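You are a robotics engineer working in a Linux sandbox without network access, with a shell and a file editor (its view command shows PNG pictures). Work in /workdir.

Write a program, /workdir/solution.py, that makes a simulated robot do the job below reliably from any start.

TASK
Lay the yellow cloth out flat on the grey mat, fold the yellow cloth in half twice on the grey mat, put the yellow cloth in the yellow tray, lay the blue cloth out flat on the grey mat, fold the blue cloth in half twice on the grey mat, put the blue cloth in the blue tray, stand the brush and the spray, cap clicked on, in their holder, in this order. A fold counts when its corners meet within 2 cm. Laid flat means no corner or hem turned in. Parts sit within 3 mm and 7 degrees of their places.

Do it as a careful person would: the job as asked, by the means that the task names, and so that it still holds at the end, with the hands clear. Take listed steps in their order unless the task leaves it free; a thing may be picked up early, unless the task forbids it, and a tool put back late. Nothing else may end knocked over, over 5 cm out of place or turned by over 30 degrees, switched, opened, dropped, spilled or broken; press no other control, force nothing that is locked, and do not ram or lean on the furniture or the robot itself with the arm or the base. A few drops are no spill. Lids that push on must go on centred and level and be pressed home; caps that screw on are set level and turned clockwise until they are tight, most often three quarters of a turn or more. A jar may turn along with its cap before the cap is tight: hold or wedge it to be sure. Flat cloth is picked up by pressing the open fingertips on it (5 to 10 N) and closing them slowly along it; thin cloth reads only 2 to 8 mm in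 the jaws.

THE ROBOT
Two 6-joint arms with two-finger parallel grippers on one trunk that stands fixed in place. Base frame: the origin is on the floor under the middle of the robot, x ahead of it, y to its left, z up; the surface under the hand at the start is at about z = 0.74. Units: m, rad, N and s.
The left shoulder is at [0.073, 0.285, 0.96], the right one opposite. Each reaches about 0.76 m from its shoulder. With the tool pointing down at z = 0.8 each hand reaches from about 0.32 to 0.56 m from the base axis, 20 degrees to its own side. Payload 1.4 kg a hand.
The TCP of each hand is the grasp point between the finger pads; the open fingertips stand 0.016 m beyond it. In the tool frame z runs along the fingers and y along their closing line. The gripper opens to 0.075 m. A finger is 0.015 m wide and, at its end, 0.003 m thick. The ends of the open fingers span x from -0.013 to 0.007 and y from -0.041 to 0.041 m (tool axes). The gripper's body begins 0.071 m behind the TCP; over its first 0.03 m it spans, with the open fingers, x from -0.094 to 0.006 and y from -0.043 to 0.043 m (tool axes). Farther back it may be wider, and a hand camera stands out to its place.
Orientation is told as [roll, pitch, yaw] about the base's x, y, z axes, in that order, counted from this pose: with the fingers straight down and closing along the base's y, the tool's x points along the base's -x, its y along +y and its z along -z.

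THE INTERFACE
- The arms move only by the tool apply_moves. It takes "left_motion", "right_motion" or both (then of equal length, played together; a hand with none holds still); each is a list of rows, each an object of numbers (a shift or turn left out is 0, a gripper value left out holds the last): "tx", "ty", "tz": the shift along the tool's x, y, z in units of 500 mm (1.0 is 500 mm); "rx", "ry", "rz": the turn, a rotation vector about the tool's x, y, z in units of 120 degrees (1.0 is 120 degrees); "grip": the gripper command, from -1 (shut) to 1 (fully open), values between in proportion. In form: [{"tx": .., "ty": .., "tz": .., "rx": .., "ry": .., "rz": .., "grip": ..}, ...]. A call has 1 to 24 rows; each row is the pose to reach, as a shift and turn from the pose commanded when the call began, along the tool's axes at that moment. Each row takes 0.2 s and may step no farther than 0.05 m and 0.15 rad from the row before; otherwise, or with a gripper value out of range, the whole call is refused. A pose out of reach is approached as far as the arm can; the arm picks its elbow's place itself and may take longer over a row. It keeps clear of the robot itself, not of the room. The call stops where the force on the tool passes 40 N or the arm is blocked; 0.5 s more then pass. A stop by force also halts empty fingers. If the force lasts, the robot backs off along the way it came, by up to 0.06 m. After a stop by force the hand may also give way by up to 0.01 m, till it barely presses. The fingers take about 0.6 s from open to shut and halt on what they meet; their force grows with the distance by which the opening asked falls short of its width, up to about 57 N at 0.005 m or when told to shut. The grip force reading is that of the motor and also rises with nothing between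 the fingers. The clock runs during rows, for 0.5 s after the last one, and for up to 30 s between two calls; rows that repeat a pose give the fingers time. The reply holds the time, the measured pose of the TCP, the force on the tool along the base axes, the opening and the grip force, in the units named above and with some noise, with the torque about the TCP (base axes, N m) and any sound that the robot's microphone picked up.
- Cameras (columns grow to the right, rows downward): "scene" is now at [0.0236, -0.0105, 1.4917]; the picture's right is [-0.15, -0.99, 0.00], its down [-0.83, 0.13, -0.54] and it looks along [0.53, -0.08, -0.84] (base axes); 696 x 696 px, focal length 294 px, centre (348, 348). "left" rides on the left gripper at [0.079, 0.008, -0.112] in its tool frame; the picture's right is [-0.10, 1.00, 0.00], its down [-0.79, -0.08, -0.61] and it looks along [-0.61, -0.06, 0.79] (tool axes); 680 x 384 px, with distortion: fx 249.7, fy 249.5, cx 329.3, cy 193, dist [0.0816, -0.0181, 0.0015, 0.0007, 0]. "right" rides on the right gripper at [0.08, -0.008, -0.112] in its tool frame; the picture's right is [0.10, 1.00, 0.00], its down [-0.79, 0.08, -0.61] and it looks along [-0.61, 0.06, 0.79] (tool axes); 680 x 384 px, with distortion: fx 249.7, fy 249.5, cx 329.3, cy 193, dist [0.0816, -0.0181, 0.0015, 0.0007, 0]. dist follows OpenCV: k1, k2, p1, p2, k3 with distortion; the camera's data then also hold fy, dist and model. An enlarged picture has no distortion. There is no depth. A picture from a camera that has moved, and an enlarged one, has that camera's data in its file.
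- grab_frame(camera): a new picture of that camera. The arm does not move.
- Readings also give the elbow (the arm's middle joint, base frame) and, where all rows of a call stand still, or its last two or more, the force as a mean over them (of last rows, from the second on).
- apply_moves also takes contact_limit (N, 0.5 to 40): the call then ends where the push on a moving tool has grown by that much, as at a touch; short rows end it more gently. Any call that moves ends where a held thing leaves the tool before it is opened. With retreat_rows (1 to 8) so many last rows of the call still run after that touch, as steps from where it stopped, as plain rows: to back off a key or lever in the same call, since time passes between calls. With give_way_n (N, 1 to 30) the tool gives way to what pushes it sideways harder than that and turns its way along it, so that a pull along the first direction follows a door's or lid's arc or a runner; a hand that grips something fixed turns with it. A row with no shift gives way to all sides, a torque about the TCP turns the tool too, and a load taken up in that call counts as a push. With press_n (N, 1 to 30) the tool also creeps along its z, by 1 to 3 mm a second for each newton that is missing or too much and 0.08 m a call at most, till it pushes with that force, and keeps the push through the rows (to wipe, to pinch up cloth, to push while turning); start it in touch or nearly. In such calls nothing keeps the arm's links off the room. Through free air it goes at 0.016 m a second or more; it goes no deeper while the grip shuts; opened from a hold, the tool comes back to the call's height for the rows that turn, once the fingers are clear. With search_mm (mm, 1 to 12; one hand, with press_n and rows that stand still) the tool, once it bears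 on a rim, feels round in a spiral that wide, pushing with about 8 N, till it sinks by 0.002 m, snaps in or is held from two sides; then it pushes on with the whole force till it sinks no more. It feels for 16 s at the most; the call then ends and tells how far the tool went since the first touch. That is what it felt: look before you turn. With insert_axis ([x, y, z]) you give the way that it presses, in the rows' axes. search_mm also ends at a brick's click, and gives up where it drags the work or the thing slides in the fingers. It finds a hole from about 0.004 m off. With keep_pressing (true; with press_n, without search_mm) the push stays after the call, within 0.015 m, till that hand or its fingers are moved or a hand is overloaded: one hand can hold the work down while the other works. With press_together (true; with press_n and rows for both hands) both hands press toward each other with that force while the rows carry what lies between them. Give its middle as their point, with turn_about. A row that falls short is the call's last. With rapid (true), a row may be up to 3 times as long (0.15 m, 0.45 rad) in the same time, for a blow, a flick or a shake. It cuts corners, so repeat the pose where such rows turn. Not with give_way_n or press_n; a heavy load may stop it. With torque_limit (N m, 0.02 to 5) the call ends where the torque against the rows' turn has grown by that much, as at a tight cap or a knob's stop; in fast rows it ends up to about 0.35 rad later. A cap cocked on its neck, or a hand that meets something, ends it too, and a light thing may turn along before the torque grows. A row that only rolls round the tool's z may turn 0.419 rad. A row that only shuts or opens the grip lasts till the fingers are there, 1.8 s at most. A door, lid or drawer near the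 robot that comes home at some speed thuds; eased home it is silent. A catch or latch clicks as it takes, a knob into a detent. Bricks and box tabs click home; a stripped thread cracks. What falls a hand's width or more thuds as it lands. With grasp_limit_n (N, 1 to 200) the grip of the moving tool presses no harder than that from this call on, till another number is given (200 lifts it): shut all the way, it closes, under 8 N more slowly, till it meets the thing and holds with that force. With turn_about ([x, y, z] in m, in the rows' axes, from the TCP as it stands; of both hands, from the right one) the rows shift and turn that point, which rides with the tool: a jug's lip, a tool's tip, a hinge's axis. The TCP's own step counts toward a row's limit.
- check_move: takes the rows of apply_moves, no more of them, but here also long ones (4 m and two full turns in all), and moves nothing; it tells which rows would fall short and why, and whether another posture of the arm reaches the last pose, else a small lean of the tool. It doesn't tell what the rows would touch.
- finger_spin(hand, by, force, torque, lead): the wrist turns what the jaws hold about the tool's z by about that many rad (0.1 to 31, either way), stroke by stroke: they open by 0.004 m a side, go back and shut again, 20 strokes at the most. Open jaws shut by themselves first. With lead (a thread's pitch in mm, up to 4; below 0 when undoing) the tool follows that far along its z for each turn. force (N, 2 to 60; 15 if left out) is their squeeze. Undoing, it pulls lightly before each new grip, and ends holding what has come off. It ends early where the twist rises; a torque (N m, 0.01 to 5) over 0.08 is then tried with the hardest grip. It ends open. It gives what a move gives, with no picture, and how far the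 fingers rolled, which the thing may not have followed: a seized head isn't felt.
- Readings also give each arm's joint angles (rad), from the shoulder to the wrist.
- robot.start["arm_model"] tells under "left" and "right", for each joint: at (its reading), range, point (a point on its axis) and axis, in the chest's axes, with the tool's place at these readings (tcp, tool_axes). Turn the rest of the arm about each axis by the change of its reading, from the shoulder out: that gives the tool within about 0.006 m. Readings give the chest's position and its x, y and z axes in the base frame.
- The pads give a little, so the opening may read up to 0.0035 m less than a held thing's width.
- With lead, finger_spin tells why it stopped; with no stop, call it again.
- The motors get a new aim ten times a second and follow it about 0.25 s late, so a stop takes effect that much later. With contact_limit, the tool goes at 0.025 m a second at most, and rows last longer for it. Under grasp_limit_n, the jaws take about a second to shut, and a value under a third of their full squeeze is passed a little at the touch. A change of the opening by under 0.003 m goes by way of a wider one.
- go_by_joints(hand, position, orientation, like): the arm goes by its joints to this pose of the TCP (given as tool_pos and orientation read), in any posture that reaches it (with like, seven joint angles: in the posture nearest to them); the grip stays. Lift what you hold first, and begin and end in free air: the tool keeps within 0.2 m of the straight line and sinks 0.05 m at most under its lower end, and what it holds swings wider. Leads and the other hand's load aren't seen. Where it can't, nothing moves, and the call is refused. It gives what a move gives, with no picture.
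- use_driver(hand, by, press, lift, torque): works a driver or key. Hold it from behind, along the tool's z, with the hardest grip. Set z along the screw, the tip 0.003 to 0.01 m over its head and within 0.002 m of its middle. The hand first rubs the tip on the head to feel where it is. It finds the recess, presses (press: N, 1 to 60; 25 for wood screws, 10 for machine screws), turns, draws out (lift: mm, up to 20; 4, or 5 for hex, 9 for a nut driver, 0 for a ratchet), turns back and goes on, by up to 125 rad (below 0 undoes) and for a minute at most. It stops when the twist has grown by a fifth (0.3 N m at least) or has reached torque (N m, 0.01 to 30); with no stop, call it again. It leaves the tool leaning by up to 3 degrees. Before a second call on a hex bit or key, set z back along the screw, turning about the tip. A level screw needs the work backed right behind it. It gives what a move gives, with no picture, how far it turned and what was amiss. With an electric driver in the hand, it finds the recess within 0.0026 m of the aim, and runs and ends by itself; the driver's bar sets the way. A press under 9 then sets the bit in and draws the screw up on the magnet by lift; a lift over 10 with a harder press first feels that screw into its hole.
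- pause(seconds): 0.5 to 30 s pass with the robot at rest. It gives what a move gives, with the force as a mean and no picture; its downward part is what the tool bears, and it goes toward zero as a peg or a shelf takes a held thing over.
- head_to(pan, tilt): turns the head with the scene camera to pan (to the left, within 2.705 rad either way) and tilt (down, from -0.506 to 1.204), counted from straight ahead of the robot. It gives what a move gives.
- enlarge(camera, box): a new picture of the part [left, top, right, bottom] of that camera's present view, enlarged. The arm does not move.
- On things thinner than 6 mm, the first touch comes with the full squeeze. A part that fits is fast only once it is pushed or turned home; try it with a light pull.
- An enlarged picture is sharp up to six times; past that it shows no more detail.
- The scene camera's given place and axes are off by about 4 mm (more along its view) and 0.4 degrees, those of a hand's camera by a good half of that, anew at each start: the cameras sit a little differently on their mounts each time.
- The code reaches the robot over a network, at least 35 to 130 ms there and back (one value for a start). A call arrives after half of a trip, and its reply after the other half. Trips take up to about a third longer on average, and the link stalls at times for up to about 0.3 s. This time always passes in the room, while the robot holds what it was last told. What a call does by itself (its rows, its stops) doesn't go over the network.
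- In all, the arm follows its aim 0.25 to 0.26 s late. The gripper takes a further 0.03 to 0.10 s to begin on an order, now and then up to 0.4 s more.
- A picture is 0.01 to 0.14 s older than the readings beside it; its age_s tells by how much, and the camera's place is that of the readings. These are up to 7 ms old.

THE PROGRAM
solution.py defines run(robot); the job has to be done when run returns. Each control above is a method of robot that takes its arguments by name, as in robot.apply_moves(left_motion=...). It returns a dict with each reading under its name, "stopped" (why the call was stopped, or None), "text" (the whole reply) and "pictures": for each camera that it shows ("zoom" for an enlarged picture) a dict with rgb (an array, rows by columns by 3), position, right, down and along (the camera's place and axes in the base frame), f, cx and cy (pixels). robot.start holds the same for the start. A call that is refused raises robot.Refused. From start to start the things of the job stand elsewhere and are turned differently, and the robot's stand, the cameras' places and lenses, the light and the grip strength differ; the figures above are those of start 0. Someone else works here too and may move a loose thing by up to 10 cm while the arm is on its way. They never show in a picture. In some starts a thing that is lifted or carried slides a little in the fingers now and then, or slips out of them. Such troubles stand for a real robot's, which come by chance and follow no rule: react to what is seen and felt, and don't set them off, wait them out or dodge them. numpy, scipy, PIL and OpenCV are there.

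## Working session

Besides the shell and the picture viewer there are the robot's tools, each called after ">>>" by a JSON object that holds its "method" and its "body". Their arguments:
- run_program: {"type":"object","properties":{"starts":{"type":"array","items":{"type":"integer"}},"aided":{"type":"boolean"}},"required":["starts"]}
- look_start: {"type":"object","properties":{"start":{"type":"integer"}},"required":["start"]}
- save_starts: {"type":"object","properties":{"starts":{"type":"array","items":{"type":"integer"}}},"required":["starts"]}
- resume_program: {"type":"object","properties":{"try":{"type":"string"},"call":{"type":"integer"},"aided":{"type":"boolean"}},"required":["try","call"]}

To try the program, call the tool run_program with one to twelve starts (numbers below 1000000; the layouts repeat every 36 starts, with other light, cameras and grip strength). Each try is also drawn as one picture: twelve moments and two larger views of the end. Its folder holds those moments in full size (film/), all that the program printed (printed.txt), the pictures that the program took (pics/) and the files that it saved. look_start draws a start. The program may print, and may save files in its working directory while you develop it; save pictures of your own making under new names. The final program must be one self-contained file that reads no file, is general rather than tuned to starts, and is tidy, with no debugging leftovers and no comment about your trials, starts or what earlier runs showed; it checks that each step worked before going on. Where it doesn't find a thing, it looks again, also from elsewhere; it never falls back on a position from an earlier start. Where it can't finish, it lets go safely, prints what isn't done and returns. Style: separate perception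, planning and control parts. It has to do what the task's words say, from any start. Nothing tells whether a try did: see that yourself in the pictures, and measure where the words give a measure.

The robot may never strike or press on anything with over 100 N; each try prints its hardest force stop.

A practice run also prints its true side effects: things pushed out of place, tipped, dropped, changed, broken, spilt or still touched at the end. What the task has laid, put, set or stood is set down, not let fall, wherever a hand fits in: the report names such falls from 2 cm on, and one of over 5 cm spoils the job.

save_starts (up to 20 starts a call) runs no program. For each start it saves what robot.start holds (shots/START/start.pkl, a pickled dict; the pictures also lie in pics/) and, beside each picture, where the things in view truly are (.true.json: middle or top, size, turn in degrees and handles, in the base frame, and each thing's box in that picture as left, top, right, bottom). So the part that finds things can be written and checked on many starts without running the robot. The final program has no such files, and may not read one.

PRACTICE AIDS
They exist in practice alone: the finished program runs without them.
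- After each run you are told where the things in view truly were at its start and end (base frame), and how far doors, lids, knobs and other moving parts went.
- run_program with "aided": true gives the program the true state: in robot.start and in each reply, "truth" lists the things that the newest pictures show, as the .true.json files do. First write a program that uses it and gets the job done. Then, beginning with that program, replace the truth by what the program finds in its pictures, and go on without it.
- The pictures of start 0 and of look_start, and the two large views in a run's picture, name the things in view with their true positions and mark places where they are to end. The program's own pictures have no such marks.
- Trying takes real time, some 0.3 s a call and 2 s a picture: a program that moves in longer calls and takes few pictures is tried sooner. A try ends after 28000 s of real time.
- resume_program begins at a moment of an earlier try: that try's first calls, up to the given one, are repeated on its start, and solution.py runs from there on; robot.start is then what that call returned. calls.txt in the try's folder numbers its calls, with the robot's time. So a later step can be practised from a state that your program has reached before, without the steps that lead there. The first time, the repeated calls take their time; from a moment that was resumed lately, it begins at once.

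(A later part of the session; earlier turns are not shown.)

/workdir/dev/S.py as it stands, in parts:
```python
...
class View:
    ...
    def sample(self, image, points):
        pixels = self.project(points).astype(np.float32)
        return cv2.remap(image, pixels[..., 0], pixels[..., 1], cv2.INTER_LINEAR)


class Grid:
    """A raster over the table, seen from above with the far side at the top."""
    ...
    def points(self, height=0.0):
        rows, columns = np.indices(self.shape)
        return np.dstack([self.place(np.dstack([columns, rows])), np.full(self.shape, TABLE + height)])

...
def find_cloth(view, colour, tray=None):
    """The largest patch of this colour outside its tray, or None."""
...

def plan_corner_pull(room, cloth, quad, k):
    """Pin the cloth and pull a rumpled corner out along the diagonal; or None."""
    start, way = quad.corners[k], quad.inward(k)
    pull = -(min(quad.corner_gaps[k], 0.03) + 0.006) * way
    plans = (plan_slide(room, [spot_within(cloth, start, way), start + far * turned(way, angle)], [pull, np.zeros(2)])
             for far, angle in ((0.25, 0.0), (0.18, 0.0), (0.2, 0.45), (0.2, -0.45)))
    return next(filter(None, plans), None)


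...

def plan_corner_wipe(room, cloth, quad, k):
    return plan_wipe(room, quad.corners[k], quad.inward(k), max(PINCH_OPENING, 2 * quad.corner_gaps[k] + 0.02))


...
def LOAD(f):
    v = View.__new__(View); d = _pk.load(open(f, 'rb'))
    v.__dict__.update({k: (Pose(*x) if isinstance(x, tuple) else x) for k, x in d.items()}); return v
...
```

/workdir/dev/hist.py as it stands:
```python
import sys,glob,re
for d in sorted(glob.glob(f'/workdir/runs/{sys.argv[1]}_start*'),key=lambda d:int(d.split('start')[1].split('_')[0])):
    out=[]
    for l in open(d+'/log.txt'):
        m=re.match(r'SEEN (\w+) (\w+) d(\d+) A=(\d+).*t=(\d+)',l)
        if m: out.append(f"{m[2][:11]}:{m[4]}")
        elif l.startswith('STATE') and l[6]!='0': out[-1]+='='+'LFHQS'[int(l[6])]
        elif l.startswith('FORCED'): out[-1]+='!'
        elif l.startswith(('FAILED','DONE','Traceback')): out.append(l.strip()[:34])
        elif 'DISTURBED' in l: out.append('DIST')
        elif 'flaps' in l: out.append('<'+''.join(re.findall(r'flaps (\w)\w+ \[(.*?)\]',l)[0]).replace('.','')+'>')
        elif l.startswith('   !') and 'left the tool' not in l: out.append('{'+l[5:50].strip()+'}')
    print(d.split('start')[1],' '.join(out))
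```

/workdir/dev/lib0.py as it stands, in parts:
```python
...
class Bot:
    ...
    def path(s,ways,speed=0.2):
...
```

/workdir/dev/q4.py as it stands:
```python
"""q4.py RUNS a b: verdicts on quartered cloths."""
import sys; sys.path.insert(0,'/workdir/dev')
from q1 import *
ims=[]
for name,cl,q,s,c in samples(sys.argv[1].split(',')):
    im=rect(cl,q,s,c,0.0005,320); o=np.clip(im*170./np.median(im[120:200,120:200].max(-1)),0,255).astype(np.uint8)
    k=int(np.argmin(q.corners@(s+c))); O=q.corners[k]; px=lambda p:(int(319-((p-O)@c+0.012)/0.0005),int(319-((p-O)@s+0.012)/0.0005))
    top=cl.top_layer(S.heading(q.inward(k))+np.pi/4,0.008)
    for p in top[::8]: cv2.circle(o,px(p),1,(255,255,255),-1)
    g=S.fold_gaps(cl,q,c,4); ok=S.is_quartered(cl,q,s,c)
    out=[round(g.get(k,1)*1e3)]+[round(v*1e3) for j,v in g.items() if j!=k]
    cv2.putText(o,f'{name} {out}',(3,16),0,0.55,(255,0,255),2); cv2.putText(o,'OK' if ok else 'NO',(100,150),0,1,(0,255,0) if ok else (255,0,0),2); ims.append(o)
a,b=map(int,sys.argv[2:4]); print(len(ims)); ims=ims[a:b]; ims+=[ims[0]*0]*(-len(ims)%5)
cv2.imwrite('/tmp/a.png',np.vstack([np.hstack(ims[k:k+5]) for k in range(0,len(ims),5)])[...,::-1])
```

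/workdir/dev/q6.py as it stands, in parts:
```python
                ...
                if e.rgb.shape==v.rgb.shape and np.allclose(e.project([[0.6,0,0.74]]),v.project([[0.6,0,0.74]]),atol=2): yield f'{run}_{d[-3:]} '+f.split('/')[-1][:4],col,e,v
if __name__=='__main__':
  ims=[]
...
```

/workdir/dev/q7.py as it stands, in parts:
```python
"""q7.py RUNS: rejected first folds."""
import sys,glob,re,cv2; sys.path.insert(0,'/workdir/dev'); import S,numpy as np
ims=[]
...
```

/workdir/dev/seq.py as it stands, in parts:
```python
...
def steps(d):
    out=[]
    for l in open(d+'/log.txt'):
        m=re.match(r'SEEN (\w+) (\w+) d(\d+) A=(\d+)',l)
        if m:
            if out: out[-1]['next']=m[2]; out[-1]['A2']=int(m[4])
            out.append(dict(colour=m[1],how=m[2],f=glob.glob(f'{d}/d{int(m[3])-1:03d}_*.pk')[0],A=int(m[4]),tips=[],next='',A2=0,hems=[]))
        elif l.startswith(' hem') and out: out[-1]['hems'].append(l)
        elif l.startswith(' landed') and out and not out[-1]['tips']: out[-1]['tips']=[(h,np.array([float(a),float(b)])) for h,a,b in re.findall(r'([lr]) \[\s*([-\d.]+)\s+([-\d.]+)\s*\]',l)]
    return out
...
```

>>> {"method": "run_program", "body": {"starts": [133,135,138,139,142,146,148,149,154,157,158,159]}}

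```text
start 133: the program ran to its end; ended at 909 s after 607 calls; force stops 0; side effects: none; picture: runs/074_start133/film.png
truly, at the start (base frame, m): yellow cloth middle [0.46, 0.307, 0.754]; grey mat top [0.533, 0.01, 0.74], turned -90.0 degrees; yellow tray top [0.673, 0.282, 0.744], turned -90.0 degrees; blue cloth middle [0.5, -0.291, 0.752]; blue tray top [0.673, -0.262, 0.744], turned -90.0 degrees; screen spray middle [0.436, -0.41, 0.786], turned -7.0 degrees; dust brush middle [0.366, -0.254, 0.787], turned -140.0 degrees; spray cap middle [0.385, -0.344, 0.754], turned -60.0 degrees; parcel box right front ear middle [0.397, -0.701, 0.741], turned to -0.0 degrees (shut 90.0, open 0.0); parcel box inner wall middle [0.518, -0.648, 0.741], turned to -0.0 degrees (shut 90.0, open 0.0); parcel box right side middle [0.397, -0.793, 0.741], turned to 0.0 degrees (shut 90.0, open 0.0); parcel box wall top middle [0.518, -0.675, 0.741], turned to -0.0 degrees (shut 90.0, open 0.0); mended phone middle [0.568, -0.565, 0.748], turned -174.0 degrees
truly, at the end (base frame, m): yellow cloth middle [0.46, 0.307, 0.754]; grey mat top [0.533, 0.01, 0.74], turned -90.0 degrees; yellow tray top [0.673, 0.282, 0.744], turned -90.0 degrees; blue cloth middle [0.433, 0.102, 0.744]; blue tray top [0.673, -0.262, 0.744], turned -90.0 degrees; screen spray middle [0.436, -0.41, 0.786], turned -7.0 degrees; dust brush middle [0.366, -0.254, 0.787], turned -140.0 degrees; spray cap middle [0.385, -0.344, 0.754], turned -60.0 degrees
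truly, parts that move: parcel box right front ear turns from 90 (shut) to 0 (open) degrees: -0 at the start, -0 to -0 on the way, -0 at the end; parcel box inner wall turns from 90 (shut) to 0 (open) degrees: -0 at the start, -0 to -0 on the way, -0 at the end; parcel box right side turns from 90 (shut) to 0 (open) degrees: 0 at the start, 0 to 0 on the way, 0 at the end; parcel box wall top turns from 90 (shut) to 0 (open) degrees: -0 at the start, -0 to -0 on the way, -0 at the end; parcel box front wall turns from 90 (shut) to 0 (open) degrees: -0 at the start, -0 to -0 on the way, -0 at the end; parcel box left front ear turns from 90 (shut) to 0 (open) degrees: -0 at the start, -0 to -0 on the way, -0 at the end

start 135: the program ran to its end; ended at 830 s after 573 calls; force stops 0; side effects: none; picture: runs/074_start135/film.png
truly, at the start (base frame, m): yellow cloth middle [0.452, 0.345, 0.757]; grey mat top [0.533, 0.11, 0.74], turned -90.0 degrees; yellow tray top [0.673, 0.382, 0.744], turned -90.0 degrees; blue cloth middle [0.448, -0.173, 0.752]; blue tray top [0.673, -0.162, 0.744], turned -90.0 degrees; screen spray middle [0.525, -0.374, 0.786], turned 171.0 degrees; dust brush middle [0.43, -0.332, 0.787], turned 100.0 degrees; spray cap middle [0.386, -0.426, 0.754], turned 109.0 degrees; parcel box right front ear middle [0.397, -0.601, 0.741], turned to -0.0 degrees (shut 90.0, open 0.0); parcel box right side middle [0.397, -0.693, 0.741], turned to 0.0 degrees (shut 90.0, open 0.0); parcel box inner wall middle [0.518, -0.548, 0.741], turned to -0.0 degrees (shut 90.0, open 0.0); parcel box wall top middle [0.518, -0.575, 0.741], turned to -0.0 degrees (shut 90.0, open 0.0); parcel box front wall middle [0.518, -0.603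, 0.741], turned to -0.0 degrees (shut 90.0, open 0.0); mended phone middle [0.568, -0.465, 0.748], turned -174.0 degrees; parcel box right back ear middle [0.398, -0.784, 0.741], turned to 0.0 degrees (shut 90.0, open 0.0); parcel box middle [0.518, -0.693, 0.741], turned -180.0 degrees
truly, at the end (base frame, m): yellow cloth middle [0.443, 0.065, 0.745]; grey mat top [0.533, 0.11, 0.74], turned -90.0 degrees; yellow tray top [0.673, 0.382, 0.744], turned -90.0 degrees; blue cloth middle [0.673, -0.178, 0.748]; blue tray top [0.673, -0.162, 0.744], turned -90.0 degrees; screen spray middle [0.525, -0.374, 0.786], turned 171.0 degrees; dust brush middle [0.43, -0.332, 0.787], turned 100.0 degrees; spray cap middle [0.386, -0.426, 0.754], turned 109.0 degrees
truly, parts that move: parcel box right front ear turns from 90 (shut) to 0 (open) degrees: -0 at the start, -0 to -0 on the way, -0 at the end; parcel box right side turns from 90 (shut) to 0 (open) degrees: 0 at the start, 0 to 0 on the way, 0 at the end; parcel box inner wall turns from 90 (shut) to 0 (open) degrees: -0 at the start, -0 to -0 on the way, -0 at the end; parcel box wall top turns from 90 (shut) to 0 (open) degrees: -0 at the start, -0 to -0 on the way, -0 at the end; parcel box front wall turns from 90 (shut) to 0 (open) degrees: -0 at the start, -0 to -0 on the way, -0 at the end; parcel box right back ear turns from 90 (shut) to 0 (open) degrees: 0 at the start, 0 to 0 on the way, 0 at the end; parcel box left front ear turns from 90 (shut) to 0 (open) degrees: -0 at the start, -0 to -0 on the way, -0 at the end

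start 138: the program ran to its end; ended at 597 s after 442 calls; force stops 0; side effects: none; picture: runs/074_start138/film.png
truly, at the start (base frame, m): yellow cloth middle [0.335, 0.317, 0.754]; grey mat top [0.433, 0.01, 0.74], turned -90.0 degrees; yellow tray top [0.573, 0.282, 0.744], turned -90.0 degrees; blue cloth middle [0.4, -0.291, 0.752]; blue tray top [0.573, -0.262, 0.744], turned -90.0 degrees; screen spray middle [0.335, -0.52, 0.786], turned -145.0 degrees; dust brush middle [0.412, -0.391, 0.787], turned 94.0 degrees; spray cap middle [0.336, -0.46, 0.754], turned -121.0 degrees; blue tray middle [0.573, -0.262, 0.75], turned -90.0 degrees; mended phone middle [0.468, -0.565, 0.748], turned -174.0 degrees
truly, at the end (base frame, m): yellow cloth middle [0.573, 0.301, 0.748]; grey mat top [0.433, 0.01, 0.74], turned -90.0 degrees; yellow tray top [0.573, 0.282, 0.744], turned -90.0 degrees; blue cloth middle [0.598, -0.263, 0.749]; blue tray top [0.579, -0.257, 0.744], turned -90.0 degrees; screen spray middle [0.429, -0.43, 0.79], turned -108.0 degrees; dust brush middle [0.478, -0.43, 0.791], turned 91.0 degrees; spray cap middle [0.429, -0.43, 0.827], turned -77.0 degrees
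truly, parts that move: parcel box inner wall turns from 90 (shut) to 0 (open) degrees: -0 at the start, -0 to -0 on the way, -0 at the end; parcel box wall top turns from 90 (shut) to 0 (open) degrees: -0 at the start, -0 to -0 on the way, -0 at the end; parcel box front wall turns from 90 (shut) to 0 (open) degrees: -0 at the start, -0 to -0 on the way, -0 at the end; parcel box left front ear turns from 90 (shut) to 0 (open) degrees: -0 at the start, -0 to -0 on the way, -0 at the end; parcel box right front ear turns from 90 (shut) to 0 (open) degrees: -0 at the start, -0 to -0 on the way, -0 at the end; parcel box left side turns from 90 (shut) to 0 (open) degrees: 0 at the start, 0 to 0 on the way, 0 at the end; parcel box right side turns from 90 (shut) to 0 (open) degrees: 0 at the start, 0 to 0 on the way, 0 at the end

start 139: the program ran to its end; ended at 649 s after 497 calls; force stops 1, the hardest at 40 N; side effects: none; picture: runs/074_start139/film.png
truly, at the start (base frame, m): yellow cloth middle [0.403, 0.427, 0.752]; grey mat top [0.483, 0.16, 0.74], turned -90.0 degrees; blue cloth middle [0.409, -0.154, 0.756]; blue tray top [0.623, -0.112, 0.744], turned -90.0 degrees; screen spray middle [0.39, -0.304, 0.786], turned 123.0 degrees; dust brush middle [0.332, -0.339, 0.787], turned -149.0 degrees; spray cap middle [0.379, -0.418, 0.754], turned -40.0 degrees; parcel box right front ear middle [0.347, -0.551, 0.741], turned to -0.0 degrees (shut 90.0, open 0.0); parcel box right side middle [0.347, -0.643, 0.741], turned to 0.0 degrees (shut 90.0, open 0.0); parcel box inner wall middle [0.468, -0.498, 0.741], turned to -0.0 degrees (shut 90.0, open 0.0); parcel box wall top middle [0.468, -0.525, 0.741], turned to -0.0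 degrees (shut 90.0, open 0.0); parcel box front wall middle [0.468, -0.553, 0.741], turned to -0.0 degrees (shut 90.0, open 0.0); mended phone middle [0.518, -0.415, 0.748], turned -174.0 degrees; parcel box middle [0.468, -0.643, 0.741], turned -180.0 degrees; parcel box right back ear middle [0.348, -0.734, 0.741], turned to 0.0 degrees (shut 90.0, open 0.0); yellow tray middle [0.623, 0.432, 0.75], turned -90.0 degrees
truly, at the end (base frame, m): yellow cloth middle [0.618, 0.452, 0.748]; grey mat top [0.483, 0.16, 0.74], turned -90.0 degrees; yellow tray top [0.623, 0.432, 0.744], turned -90.0 degrees; blue cloth middle [0.627, -0.118, 0.747]; blue tray top [0.623, -0.112, 0.744], turned -90.0 degrees; screen spray middle [0.48, -0.28, 0.79], turned 127.0 degrees; dust brush middle [0.528, -0.28, 0.791], turned -157.0 degrees; spray cap middle [0.48, -0.28, 0.827], turned -35.0 degrees; mended phone middle [0.518, -0.415, 0.748], turned -174.0 degrees
truly, parts that move: parcel box right front ear turns from 90 (shut) to 0 (open) degrees: -0 at the start, -0 to -0 on the way, -0 at the end; parcel box right side turns from 90 (shut) to 0 (open) degrees: 0 at the start, 0 to 0 on the way, 0 at the end; parcel box inner wall turns from 90 (shut) to 0 (open) degrees: -0 at the start, -0 to -0 on the way, -0 at the end; parcel box wall top turns from 90 (shut) to 0 (open) degrees: -0 at the start, -0 to -0 on the way, -0 at the end; parcel box front wall turns from 90 (shut) to 0 (open) degrees: -0 at the start, -0 to -0 on the way, -0 at the end; parcel box right back ear turns from 90 (shut) to 0 (open) degrees: 0 at the start, 0 to 0 on the way, 0 at the end; parcel box left front ear turns from 90 (shut) to 0 (open) degrees: -0 at the start, -0 to -0 on the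 way, -0 at the end; parcel box left side turns from 90 (shut) to 0 (open) degrees: 0 at the start, 0 to 0 on the way, 0 at the end

start 142: the program ran to its end; ended at 825 s after 561 calls; force stops 0; side effects: none; picture: runs/074_start142/film.png
truly, at the start (base frame, m): yellow cloth middle [0.411, 0.396, 0.755]; grey mat top [0.483, 0.06, 0.74], turned -90.0 degrees; yellow tray top [0.623, 0.332, 0.744], turned -90.0 degrees; blue cloth middle [0.45, -0.241, 0.752]; blue tray top [0.623, -0.212, 0.744], turned -90.0 degrees; screen spray middle [0.328, -0.252, 0.786], turned -96.0 degrees; dust brush middle [0.427, -0.382, 0.787], turned -99.0 degrees; spray cap middle [0.378, -0.341, 0.754], turned -165.0 degrees; blue tray middle [0.623, -0.212, 0.75], turned -90.0 degrees
truly, at the end (base frame, m): yellow cloth middle [0.488, 0.05, 0.743]; grey mat top [0.483, 0.06, 0.74], turned -90.0 degrees; yellow tray top [0.623, 0.332, 0.744], turned -90.0 degrees; blue cloth middle [0.45, -0.241, 0.752]; blue tray top [0.623, -0.212, 0.744], turned -90.0 degrees; screen spray middle [0.328, -0.252, 0.786], turned -96.0 degrees; dust brush middle [0.427, -0.382, 0.787], turned -99.0 degrees; spray cap middle [0.378, -0.341, 0.754], turned -165.0 degrees

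start 146: the program ran to its end; ended at 821 s after 555 calls; force stops 0; side effects: none; picture: runs/074_start146/film.png
truly, at the start (base frame, m): yellow cloth middle [0.459, 0.367, 0.754]; grey mat top [0.533, 0.11, 0.74], turned -90.0 degrees; yellow tray top [0.673, 0.382, 0.744], turned -90.0 degrees; blue cloth middle [0.456, -0.201, 0.755]; blue tray top [0.673, -0.162, 0.744], turned -90.0 degrees; screen spray middle [0.468, -0.334, 0.786], turned -16.0 degrees; dust brush middle [0.409, -0.401, 0.787], turned -177.0 degrees; spray cap middle [0.392, -0.275, 0.754], turned 106.0 degrees; blue tray middle [0.673, -0.162, 0.75], turned -90.0 degrees
truly, at the end (base frame, m): yellow cloth middle [0.528, 0.108, 0.746]; grey mat top [0.533, 0.11, 0.74], turned -90.0 degrees; yellow tray top [0.673, 0.382, 0.744], turned -90.0 degrees; blue cloth middle [0.456, -0.201, 0.755]; blue tray top [0.673, -0.162, 0.744], turned -90.0 degrees; screen spray middle [0.468, -0.334, 0.786], turned -16.0 degrees; dust brush middle [0.409, -0.401, 0.787], turned -177.0 degrees; spray cap middle [0.392, -0.275, 0.754], turned 106.0 degrees

start 148: the program ran to its end; ended at 832 s after 582 calls; force stops 1, the hardest at 40 N; side effects: none; picture: runs/074_start148/film.png
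truly, at the start (base frame, m): yellow cloth middle [0.454, 0.262, 0.754]; grey mat top [0.533, -0.04, 0.74], turned -90.0 degrees; yellow tray top [0.673, 0.232, 0.744], turned -90.0 degrees; blue cloth middle [0.45, -0.328, 0.751]; blue tray top [0.673, -0.312, 0.744], turned -90.0 degrees; screen spray middle [0.432, -0.619, 0.786], turned -109.0 degrees; dust brush middle [0.378, -0.438, 0.787], turned 124.0 degrees; spray cap middle [0.496, -0.549, 0.754], turned 158.0 degrees; parcel box right front ear middle [0.397, -0.751, 0.741], turned to -0.0 degrees (shut 90.0, open 0.0); parcel box inner wall middle [0.518, -0.698, 0.741], turned to -0.0 degrees (shut 90.0, open 0.0); mended phone middle [0.568, -0.615, 0.748], turned -174.0 degrees; parcel box wall top middle [0.518, -0.725, 0.741], turned to -0.0 degrees (shut 90.0, open 0.0); parcel box right side middle [0.397, -0.843, 0.741], turned to 0.0 degrees (shut 90.0, open 0.0)
truly, at the end (base frame, m): yellow cloth middle [0.686, 0.243, 0.748]; grey mat top [0.533, -0.04, 0.74], turned -90.0 degrees; yellow tray top [0.673, 0.232, 0.744], turned -90.0 degrees; blue cloth middle [0.534, -0.029, 0.744]; blue tray top [0.673, -0.312, 0.744], turned -90.0 degrees; screen spray middle [0.432, -0.619, 0.786], turned -109.0 degrees; dust brush middle [0.378, -0.438, 0.787], turned 124.0 degrees; spray cap middle [0.496, -0.549, 0.754], turned 158.0 degrees
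truly, parts that move: parcel box right front ear turns from 90 (shut) to 0 (open) degrees: -0 at the start, -0 to -0 on the way, -0 at the end; parcel box inner wall turns from 90 (shut) to 0 (open) degrees: -0 at the start, -0 to -0 on the way, -0 at the end; parcel box wall top turns from 90 (shut) to 0 (open) degrees: -0 at the start, -0 to -0 on the way, -0 at the end; parcel box right side turns from 90 (shut) to 0 (open) degrees: 0 at the start, 0 to 0 on the way, 0 at the end

start 149: the program ran to its end; ended at 891 s after 616 calls; force stops 1, the hardest at 40 N; side effects: none; picture: runs/074_start149/film.png
truly, at the start (base frame, m): yellow cloth middle [0.307, 0.305, 0.754]; grey mat top [0.383, 0.01, 0.74], turned -90.0 degrees; yellow tray top [0.523, 0.282, 0.744], turned -90.0 degrees; blue cloth middle [0.35, -0.291, 0.752]; blue tray top [0.523, -0.262, 0.744], turned -90.0 degrees; screen spray middle [0.231, -0.522, 0.786], turned 78.0 degrees; dust brush middle [0.297, -0.468, 0.787], turned 169.0 degrees; spray cap middle [0.254, -0.343, 0.754], turned -115.0 degrees; parcel box right front ear middle [0.247, -0.701, 0.741], turned to -0.0 degrees (shut 90.0, open 0.0); parcel box inner wall middle [0.368, -0.648, 0.741], turned to -0.0 degrees (shut 90.0, open 0.0); parcel box wall top middle [0.368, -0.675, 0.741], turned to -0.0 degrees (shut 90.0, open 0.0); parcel box front wall middle [0.368, -0.703, 0.741], turned to -0.0 degrees (shut 90.0, open 0.0); mended phone middle [0.418, -0.565, 0.748], turned -174.0 degrees; parcel box right side middle [0.247, -0.793, 0.741], turned to 0.0 degrees (shut 90.0, open 0.0); parcel box middle [0.368, -0.793, 0.741], turned -180.0 degrees; parcel box left front ear middle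 [0.489, -0.701, 0.741], turned to -0.0 degrees (shut 90.0, open 0.0)
truly, at the end (base frame, m): yellow cloth middle [0.307, 0.305, 0.754]; grey mat top [0.383, 0.01, 0.74], turned -90.0 degrees; yellow tray top [0.522, 0.292, 0.744], turned -91.0 degrees; blue cloth middle [0.379, 0.041, 0.742]; blue tray top [0.523, -0.262, 0.744], turned -90.0 degrees; screen spray middle [0.231, -0.522, 0.786], turned 78.0 degrees; dust brush middle [0.297, -0.468, 0.787], turned 169.0 degrees; spray cap middle [0.254, -0.343, 0.754], turned -115.0 degrees; yellow tray middle [0.522, 0.292, 0.75], turned -91.0 degrees; blue tray middle [0.523, -0.262, 0.75], turned -90.0 degrees
truly, parts that move: parcel box right front ear turns from 90 (shut) to 0 (open) degrees: -0 at the start, -0 to -0 on the way, -0 at the end; parcel box inner wall turns from 90 (shut) to 0 (open) degrees: -0 at the start, -0 to -0 on the way, -0 at the end; parcel box wall top turns from 90 (shut) to 0 (open) degrees: -0 at the start, -0 to -0 on the way, -0 at the end; parcel box front wall turns from 90 (shut) to 0 (open) degrees: -0 at the start, -0 to -0 on the way, -0 at the end; parcel box right side turns from 90 (shut) to 0 (open) degrees: 0 at the start, 0 to 0 on the way, 0 at the end; parcel box left front ear turns from 90 (shut) to 0 (open) degrees: -0 at the start, -0 to -0 on the way, -0 at the end

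start 154: the program ran to its end; ended at 913 s after 614 calls; force stops 1, the hardest at 40 N; side effects: none; picture: runs/074_start154/film.png
truly, at the start (base frame, m): yellow cloth middle [0.35, 0.493, 0.755]; grey mat top [0.433, 0.16, 0.74], turned -90.0 degrees; yellow tray top [0.573, 0.432, 0.744], turned -90.0 degrees; blue cloth middle [0.4, -0.141, 0.752]; blue tray top [0.573, -0.112, 0.744], turned -90.0 degrees; screen spray middle [0.351, -0.227, 0.786], turned 18.0 degrees; dust brush middle [0.408, -0.344, 0.787], turned -27.0 degrees; spray cap middle [0.295, -0.322, 0.754], turned -45.0 degrees; blue tray middle [0.573, -0.112, 0.75], turned -90.0 degrees; mended phone middle [0.468, -0.415, 0.748], turned -174.0 degrees; parcel box inner wall middle [0.418, -0.498, 0.741], turned to -0.0 degrees (shut 90.0, open 0.0)
truly, at the end (base frame, m): yellow cloth middle [0.585, 0.441, 0.747]; grey mat top [0.433, 0.16, 0.74], turned -90.0 degrees; yellow tray top [0.573, 0.432, 0.744], turned -90.0 degrees; blue cloth middle [0.425, 0.213, 0.745]; blue tray top [0.573, -0.112, 0.744], turned -90.0 degrees; screen spray middle [0.351, -0.227, 0.786], turned 18.0 degrees; dust brush middle [0.408, -0.344, 0.787], turned -27.0 degrees; spray cap middle [0.295, -0.322, 0.754], turned -45.0 degrees; mended phone middle [0.468, -0.415, 0.748], turned -174.0 degrees; parcel box inner wall middle [0.418, -0.498, 0.741], turned to -0.0 degrees (shut 90.0, open 0.0)
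truly, parts that move: parcel box inner wall turns from 90 (shut) to 0 (open) degrees: -0 at the start, -0 to -0 on the way, -0 at the end; parcel box wall top turns from 90 (shut) to 0 (open) degrees: -0 at the start, -0 to -0 on the way, -0 at the end; parcel box front wall turns from 90 (shut) to 0 (open) degrees: -0 at the start, -0 to -0 on the way, -0 at the end; parcel box left front ear turns from 90 (shut) to 0 (open) degrees: -0 at the start, -0 to -0 on the way, -0 at the end; parcel box right front ear turns from 90 (shut) to 0 (open) degrees: -0 at the start, -0 to -0 on the way, -0 at the end

start 157: the program ran to its end; ended at 830 s after 528 calls; force stops 0; side effects: none; picture: runs/074_start157/film.png
truly, at the start (base frame, m): yellow cloth middle [0.448, 0.404, 0.755]; grey mat top [0.533, 0.11, 0.74], turned -90.0 degrees; yellow tray top [0.673, 0.382, 0.744], turned -90.0 degrees; blue cloth middle [0.5, -0.191, 0.752]; blue tray top [0.673, -0.162, 0.744], turned -90.0 degrees; screen spray middle [0.402, -0.389, 0.786], turned 169.0 degrees; dust brush middle [0.43, -0.274, 0.787], turned -73.0 degrees; spray cap middle [0.403, -0.223, 0.754], turned 161.0 degrees; parcel box right front ear middle [0.397, -0.601, 0.741], turned to -0.0 degrees (shut 90.0, open 0.0); parcel box inner wall middle [0.518, -0.548, 0.741], turned to -0.0 degrees (shut 90.0, open 0.0); parcel box right side middle [0.397, -0.693, 0.741], turned to 0.0 degrees (shut 90.0, open 0.0); parcel box wall top middle [0.518, -0.575, 0.741], turned to -0.0 degrees (shut 90.0, open 0.0); parcel box front wall middle [0.518, -0.603, 0.741], turned to -0.0 degrees (shut 90.0, open 0.0); mended phone middle [0.568, -0.465, 0.748], turned -174.0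 degrees; parcel box middle [0.518, -0.693, 0.741], turned -180.0 degrees; parcel box right back ear middle [0.398, -0.784, 0.741], turned to 0.0 degrees (shut 90.0, open 0.0)
truly, at the end (base frame, m): yellow cloth middle [0.448, 0.404, 0.755]; grey mat top [0.533, 0.11, 0.74], turned -90.0 degrees; yellow tray top [0.673, 0.382, 0.744], turned -90.0 degrees; blue cloth middle [0.52, 0.099, 0.742]; blue tray top [0.673, -0.162, 0.744], turned -90.0 degrees; screen spray middle [0.402, -0.389, 0.786], turned 169.0 degrees; dust brush middle [0.43, -0.274, 0.787], turned -73.0 degrees; spray cap middle [0.403, -0.223, 0.754], turned 161.0 degrees
truly, parts that move: parcel box right front ear turns from 90 (shut) to 0 (open) degrees: -0 at the start, -0 to -0 on the way, -0 at the end; parcel box inner wall turns from 90 (shut) to 0 (open) degrees: -0 at the start, -0 to -0 on the way, -0 at the end; parcel box right side turns from 90 (shut) to 0 (open) degrees: 0 at the start, 0 to 0 on the way, 0 at the end; parcel box wall top turns from 90 (shut) to 0 (open) degrees: -0 at the start, -0 to -0 on the way, -0 at the end; parcel box front wall turns from 90 (shut) to 0 (open) degrees: -0 at the start, -0 to -0 on the way, -0 at the end; parcel box right back ear turns from 90 (shut) to 0 (open) degrees: 0 at the start, 0 to 0 on the way, 0 at the end; parcel box left front ear turns from 90 (shut) to 0 (open) degrees: -0 at the start, -0 to -0 on the way, -0 at the end

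start 158: the program ran to its end; ended at 918 s after 643 calls; force stops 0; side effects: none; picture: runs/074_start158/film.png
truly, at the start (base frame, m): yellow cloth middle [0.393, 0.193, 0.755]; grey mat top [0.483, -0.04, 0.74], turned -90.0 degrees; yellow tray top [0.623, 0.232, 0.744], turned -90.0 degrees; blue cloth middle [0.402, -0.343, 0.759]; blue tray top [0.623, -0.312, 0.744], turned -90.0 degrees; screen spray middle [0.317, -0.538, 0.786], turned 133.0 degrees; dust brush middle [0.368, -0.482, 0.787], turned 178.0 degrees; spray cap middle [0.322, -0.45, 0.754], turned 148.0 degrees; blue tray middle [0.623, -0.312, 0.75], turned -90.0 degrees
truly, at the end (base frame, m): yellow cloth middle [0.641, 0.251, 0.75]; grey mat top [0.483, -0.04, 0.74], turned -90.0 degrees; yellow tray top [0.623, 0.232, 0.744], turned -90.0 degrees; blue cloth middle [0.402, -0.343, 0.759]; blue tray top [0.623, -0.312, 0.744], turned -90.0 degrees; screen spray middle [0.317, -0.538, 0.786], turned 133.0 degrees; dust brush middle [0.368, -0.482, 0.787], turned 178.0 degrees; spray cap middle [0.322, -0.45, 0.754], turned 148.0 degrees

start 159: the program ran to its end; ended at 876 s after 629 calls; force stops 1, the hardest at 40 N; side effects: none; picture: runs/074_start159/film.png
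truly, at the start (base frame, m): yellow cloth middle [0.421, 0.478, 0.754]; grey mat top [0.483, 0.16, 0.74], turned -90.0 degrees; yellow tray top [0.623, 0.432, 0.744], turned -90.0 degrees; blue cloth middle [0.45, -0.141, 0.752]; blue tray top [0.623, -0.112, 0.744], turned -90.0 degrees; screen spray middle [0.365, -0.236, 0.786], turned 67.0 degrees; dust brush middle [0.363, -0.338, 0.787], turned 53.0 degrees; spray cap middle [0.307, -0.26, 0.754], turned 34.0 degrees; parcel box right front ear middle [0.347, -0.551, 0.741], turned to -0.0 degrees (shut 90.0, open 0.0); parcel box inner wall middle [0.468, -0.498, 0.741], turned to -0.0 degrees (shut 90.0, open 0.0); parcel box right side middle [0.347, -0.643, 0.741], turned to 0.0 degrees (shut 90.0, open 0.0); parcel box wall top middle [0.468, -0.525, 0.741], turned to -0.0 degrees (shut 90.0, open 0.0); parcel box front wall middle [0.468, -0.553, 0.741], turned to -0.0 degrees (shut 90.0, open 0.0); mended phone middle [0.518, -0.415, 0.748], turned -174.0 degrees; parcel box middle [0.468, -0.643, 0.741], turned -180.0 degrees; parcel box right back ear middle [0.348, -0.734, 0.741], turned to 0.0 degrees (shut 90.0, open 0.0)
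truly, at the end (base frame, m): yellow cloth middle [0.421, 0.478, 0.754]; grey mat top [0.483, 0.16, 0.74], turned -90.0 degrees; yellow tray top [0.623, 0.432, 0.744], turned -90.0 degrees; blue cloth middle [0.446, 0.209, 0.744]; blue tray top [0.633, -0.122, 0.744], turned -90.0 degrees; screen spray middle [0.365, -0.236, 0.786], turned 67.0 degrees; dust brush middle [0.363, -0.338, 0.787], turned 53.0 degrees; spray cap middle [0.307, -0.26, 0.754], turned 34.0 degrees; mended phone middle [0.518, -0.415, 0.748], turned -174.0 degrees
truly, parts that move: parcel box right front ear turns from 90 (shut) to 0 (open) degrees: -0 at the start, -0 to -0 on the way, -0 at the end; parcel box inner wall turns from 90 (shut) to 0 (open) degrees: -0 at the start, -0 to -0 on the way, -0 at the end; parcel box right side turns from 90 (shut) to 0 (open) degrees: 0 at the start, 0 to 0 on the way, 0 at the end; parcel box wall top turns from 90 (shut) to 0 (open) degrees: -0 at the start, -0 to -0 on the way, -0 at the end; parcel box front wall turns from 90 (shut) to 0 (open) degrees: -0 at the start, -0 to -0 on the way, -0 at the end; parcel box right back ear turns from 90 (shut) to 0 (open) degrees: 0 at the start, 0 to 0 on the way, 0 at the end; parcel box left front ear turns from 90 (shut) to 0 (open) degrees: -0 at the start, -0 to -0 on the way, -0 at the end
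```

```bash
cd /workdir; python3 dev/hist.py 074 | sed 's/corner_wipe/cw/g; s/stretch/st/g; s/corner_pull/cp/g; s/over:[0-9]* //g'; grep -h "Traceback\|SNAG\|DISTURB\|  ! " runs/074_*/log.txt | cut -c1-150 | sort | uniq -c | sort -rn | head -30; python3 dev/q4.py 074 0 25
```

```text
133 heap:180 drag:252 skim:532 st:525 st:514 hang:623 st:640=F fold1:327=H fold2:166 skim:543 skim:568 st:604 hang:612 hang:640 cw:630 cp:598 st:605 hang:628 cp:595 st:604 cw:597 turn:537 cp:517 cw:525 hang:571 st:591 st:599 cw:601 skim:560 st:636 cw:640 hang:644=F fold1:331=H fold2:167=Q FAILED time
135 heap:212 drag:543 hang:571 hang:627=F fold1:332=H fold2:178 skim:465 hang:552 hang:556 hang:600 st:618 cw:618 turn:486 hang:608 st:636=F fold1:329=H fold2:164=Q stowed:153=S DONE blue [#391 t=559.9 real=612] heap:283 drag:625 hang:603 st:643 turn:541 cw:540 hang:590 {506 apply_moves stopped in row 8 (right hand)} st:632 cw:634=F fold1:329=H fold2:176 FAILED time
138 heap:295 drag:568 hang:624 cw:618 turn:529 cw:528 hang:649 cw:647=F fold1:341=H fold2:168=Q stowed:163=S DONE yellow [#213 t=290.2 real=300 heap:180 drag:153 skim:410 hang:634=F fold1:338=H fold2:167=Q stowed:133=S DONE blue [#361 t=511.6 real=554] {411 apply_moves None ['heard: snap']}
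139 heap:162 drag:308 skim:579 st:625=F fold1:333=H {114 apply_moves stopped in row 3 (left hand):} fold2:165=Q stowed:152=S DONE blue [#156 t=208.8 real=229] heap:332 drag:554 st:618 st:627 cw:624 cw:625 hang:601 hang:596 st:599 cw:600 cw:601 hang:631 cw:628=F fold1:331=H fold2:166=Q stowed:168=S DONE yellow [#395 t=551.6 real=544 {464 apply_moves None ['heard: snap']}
142 heap:300 drag:543 hang:646 cw:646 cw:643 turn:485 cw:481 hang:596 st:628 hang:605 st:629 hang:572 st:581 hang:607 st:620 st:623 hang:626 hang:607 st:635 shift:641=F fold1:338=H fold2:168 skim:544 hang:545 st:549 hang:597 hang:594 st:609 cw:605 hang:611 st:620 hang:568 FAILED time
146 heap:266 drag:592 st:622 shift:626 cw:625 cw:623 turn:511 cw:511 hang:595 st:636=F fold1:333=H fold2:194 skim:331 skim:344 skim:457 hang:223 drag:169 skim:299 drag:341 drag:329 skim:461 skim:606 st:615 hang:590 st:604 st:612=F fold1:325=H fold2:174 skim:468 FAILED time
148 heap:306 drag:501 hang:559 st:605 st:627 st:628=F fold1:334=H fold2:183 skim:460 hang:589 st:625=F fold1:324=H fold2:166=Q stowed:164=S DONE yellow [#284 t=403.6 real=430 heap:221 drag:583 {321 apply_moves stopped in row 5 (left hand):} hang:522 st:579 st:563 st:560 hang:613 st:628 cp:628=F fold1:338=H fold2:169 skim:390 hang:472 st:515 drag:608 cw:606 cw:608 turn:483 FAILED time
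149 heap:182 drag:184 skim:221 {97 apply_moves left hand out of reach, approa} skim:308 skim:524 DIST st:524 {175 apply_moves stopped in row 5 (left hand):} hang:489 DIST st:489 hang:484 st:474 skim:522 DIST st:522 hang:490 st:510 st:497 hang:621 cw:623=F fold1:337 skim:628 st:639 cw:638 turn:567 hang:613 st:614 cw:615 hang:618 st:618 cw:618 turn:511 hang:638=F fold1:336 skim:637=F fold1:340 FAILED time
154 heap:280 drag:288 drag:525 st:610 hang:641 cw:638=F fold1:324=H fold2:166=Q stowed:170=S DONE yellow [#179 t=254.2 real=272 heap:177 drag:217 skim:476 hang:590 hang:575 st:581 hang:620 st:630=F fold1:338=H fold2:169=Q stowed:152 drag:190 skim:412 skim:624 hang:631=F fold1:328 skim:353 skim:364 skim:619=F fold1:321=H {591 apply_moves stopped in row 3 (left hand):} fold2:154 FAILED time
157 heap:179 drag:227 {63 apply_moves right hand out of reach, appro} {69 apply_moves right hand out of reach, appro} drag:279 skim:263 skim:241 skim:273 skim:363 drag:306 skim:382 skim:402 skim:409 skim:441 hang:572 st:591 shift:605 st:598 cw:598 hang:631 st:624 st:621 cw:624 skim:571 st:624 st:623 cw:618 skim:600 st:600 FAILED time
158 heap:270 drag:594 st:630 cw:630 shift:640=F fold1:333=H fold2:176 skim:509 skim:496 st:509 hang:597 st:595 hang:609 st:608 skim:603 st:626 hang:613 st:604 st:609 hang:641=F fold1:331 skim:609 st:623 cw:620 turn:543 cw:543 hang:642 cw:641 turn:507 hang:624 hang:620 st:636=F fold1:334=H fold2:168=Q stowed:158 FAILED time
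159 heap:177 drag:176 skim:348 skim:593 st:594 cw:603 hang:641=F fold1:329=H {170 apply_moves stopped in row 3 (left hand):} fold2:172 skim:239 skim:369 skim:561 st:626 cp:610 st:611 hang:635 cw:631=F fold1:339=H fold2:166 skim:236 drag:241 skim:378 skim:573 st:577 hang:575 st:588 hang:632 shift:639=F fold1:328=H fold2:170 FAILED time
      3  DISTURBED
      1    ! 97 apply_moves left hand out of reach, approached as far as the arm can row 1 (row 1: the arm can't take that pose from this posture; short by 0.
      1    ! 69 apply_moves right hand out of reach, approached as far as the arm can row 1 (row 1: the arm can't take that pose from this posture; short by 0
      1    ! 63 apply_moves right hand out of reach, approached as far as the arm can row 1 (row 1: the arm can't take that pose from this posture; short by 0
      1    ! 61 apply_moves stopped in row 8 (left hand): the held thing left the tool; the commanded pose is now the measured one []
      1    ! 591 apply_moves stopped in row 3 (left hand): the force on the tool passed its limit at 40 N (the readings are from after the stop); the commande
      1    ! 506 apply_moves stopped in row 8 (right hand): the arm was blocked; the commanded pose is now the measured one []
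      1    ! 464 apply_moves None ['heard: snap']
      1    ! 411 apply_moves None ['heard: snap']
      1    ! 407 apply_moves stopped in row 5 (left hand): the held thing left the tool; the commanded pose is now the measured one []
      1    ! 321 apply_moves stopped in row 5 (left hand): the force on the tool passed its limit at 40 N (the readings are from after the stop); the commande
      1    ! 287 apply_moves stopped in row 8 (right hand): the held thing left the tool; the commanded pose is now the measured one []
      1    ! 233 apply_moves stopped in row 8 (left hand): the held thing left the tool; the commanded pose is now the measured one []
      1    ! 183 apply_moves stopped in row 8 (left hand): the held thing left the tool; the commanded pose is now the measured one []
      1    ! 175 apply_moves stopped in row 5 (left hand): the force on the tool passed its limit at 40 N (the readings are from after the stop); the commande
      1    ! 170 apply_moves stopped in row 3 (left hand): the force on the tool passed its limit at 40 N (the readings are from after the stop); the commande
      1    ! 114 apply_moves stopped in row 3 (left hand): the force on the tool passed its limit at 40 N (the readings are from after the stop); the commande
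22
```

View /tmp/a.png

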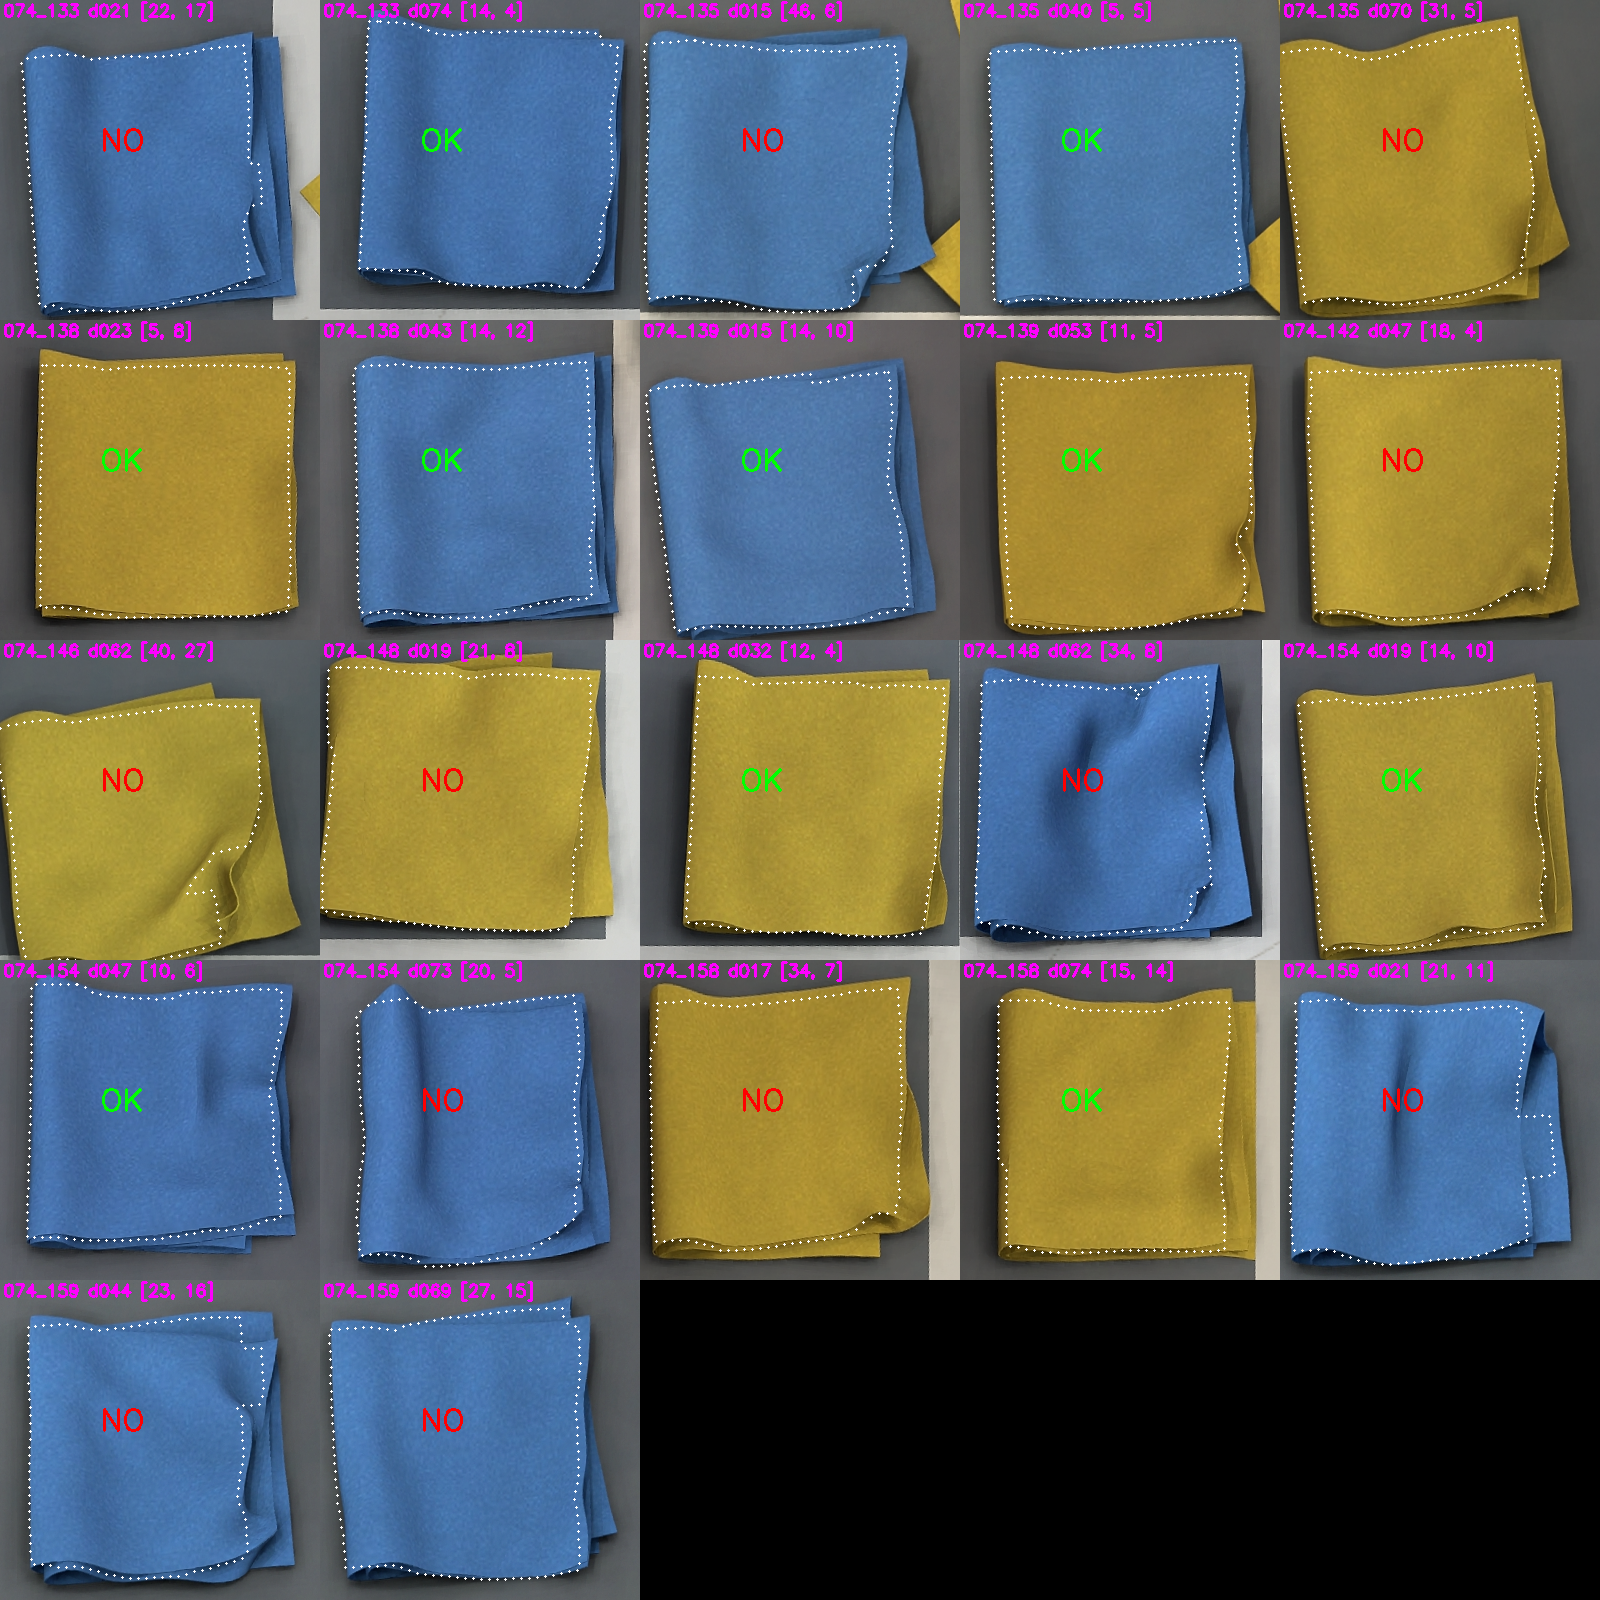

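```bash
cd /workdir && cat > dev/sq.py <<'EOF'
"""sq.py RUNDIR a b [cols] [cell]: the looks of one try, rectified round the mat."""
import sys,glob,re,cv2,pickle; sys.path.insert(0,'/workdir/dev'); import S,numpy as np
def cell(d,col,name,n,size=260,text=''):
    v=S.LOAD(f'{d}/d{n-1:03d}_{name}.pk'); cl=S.find_cloth(v,col)
    g=S.Grid(cl.middle,0.165,0.33/size); im=v.sample(v.rgb,g.points(0.002))[:size,:size].astype(np.float32)
    m=np.median(v.rgb[cl.mask>0].max(-1)); im=np.clip(170*(im/m)**1.6,0,255).astype(np.uint8).copy()
    cv2.putText(im,f'{n} {name[:9]} {text}',(3,14),0,0.45,(255,255,255),1); return im
def sheet(ims,cols):
    ims=ims+[ims[0]*0]*(-len(ims)%cols); cv2.imwrite('/tmp/a.png',np.vstack([np.hstack(ims[k:k+cols]) for k in range(0,len(ims),cols)])[...,::-1])
def looks(d): return [(m.group(1),m.group(2),int(m.group(3)),m.group(4)) for m in re.finditer(r'SEEN (\w+) (\w+) d(\d+) A=(\d+)',open(d+'/log.txt').read())]
if __name__=='__main__':
    d=glob.glob(f'/workdir/runs/{sys.argv[1].replace("_","_start")}')[0]; a,b=map(int,sys.argv[2:4]); cols=int(sys.argv[4]) if len(sys.argv)>4 else 6; size=int(sys.argv[5]) if len(sys.argv)>5 else 260
    sheet([cell(d,c,nm,n,size,A) for c,nm,n,A in looks(d)[a:b]],cols)
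EOF
python3 dev/sq.py 074_142 2 32; grep SEEN runs/074_start142/log.txt | cut -c13-140 | sed -n 3,21p
```

```text
hang d007 A=646 len [261, 259, 248, 253] cgap [15, 0, 13, 1] hgap 3 tips [0.0, 1.0, 0.0, 1.0] over -26 [#75 t=100.4 real=108]
corner_wipe d009 A=646 len [258, 258, 248, 257] cgap [15, 0, 13, 2] hgap 3 tips [0.0, 1.0, 0.0, 1.0] over -27 [#87 t=117.8 real=
corner_wipe d011 A=643 len [259, 254, 247, 257] cgap [15, 0, 9, 2] hgap 2 tips [0.0, 1.0, 0.1, 1.0] over -30 [#99 t=133.3 real=1
turn d013 A=485 len [186, 259, 192, 255] cgap [13, 0, 7, 1] hgap 7 tips [0.2, 1.0, 0.1, 0.7] over -4 [#116 t=158.7 real=155]
corner_wipe d015 A=481 len [188, 256, 190, 256] cgap [13, 1, 2, 1] hgap 7 tips [0.2, 1.0, 0.9, 0.6] over -4 [#126 t=171.7 real=1
hang d017 A=596 len [257, 250, 254, 227] cgap [7, 14, 4, 10] hgap 14 tips [0.8, 0.5, 1.0, 0.7] over -29 [#148 t=204.8 real=195]
stretch d019 A=628 len [248, 251, 255, 254] cgap [12, 1, 6, 5] hgap 8 tips [0.5, 1.0, 1.0, 0.9] over -30 [#162 t=223.4 real=209]
hang d021 A=605 len [224, 259, 258, 252] cgap [10, 5, 2, 4] hgap 8 tips [0.0, 0.9, 1.0, 1.0] over 8 [#182 t=254.4 real=245]
stretch d023 A=629 len [246, 259, 253, 248] cgap [9, 4, 2, 0] hgap 3 tips [0.7, 1.0, 1.0, 1.0] over 11 [#196 t=272.2 real=259]
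hang d025 A=572 len [200, 251, 258, 262] cgap [11, 6, 3, 8] hgap 12 tips [0.5, 0.5, 1.0, 1.0] over 13 [#217 t=309.4 real=298]
stretch d027 A=581 len [215, 250, 250, 257] cgap [9, 5, 3, 6] hgap 13 tips [0.9, 0.5, 1.0, 1.0] over 13 [#231 t=328.1 real=315]
hang d029 A=607 len [226, 257, 262, 254] cgap [16, 3, 3, 6] hgap 16 tips [0.9, 1.0, 1.0, 1.0] over -13 [#254 t=361.5 real=348]
stretch d031 A=620 len [238, 256, 257, 253] cgap [11, 2, 3, 3] hgap 13 tips [0.9, 1.0, 1.0, 1.0] over -13 [#267 t=378.1 real=360
stretch d033 A=623 len [241, 256, 254, 255] cgap [12, 2, 2, 3] hgap 14 tips [0.9, 1.0, 1.0, 1.0] over -10 [#279 t=393.9 real=372
hang d035 A=626 len [254, 247, 255, 250] cgap [2, 11, 1, 3] hgap 6 tips [1.0, 0.3, 1.0, 0.5] over -30 [#299 t=425.2 real=402]
hang d037 A=607 len [231, 256, 250, 251] cgap [5, 3, 2, 1] hgap 5 tips [0.8, 1.0, 0.8, 1.0] over 3 [#320 t=456.0 real=434]
stretch d039 A=635 len [256, 256, 247, 249] cgap [9, 2, 1, 0] hgap 5 tips [0.5, 1.0, 0.8, 1.0] over 3 [#332 t=472.2 real=446]
shift d041 A=641 len [249, 256, 254, 254] cgap [7, 1, 1, 1] hgap 2 tips [0.5, 1.0, 0.7, 1.0] over -28 [#345 t=490.2 real=458]
fold1 d043 A=338 len [128, 254, 133, 263] cgap [2, 1, 0, 5] hgap 2 tips [1.0, 1.0, 1.0, 1.0] over -9 [#361 t=518.5 real=488]
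```

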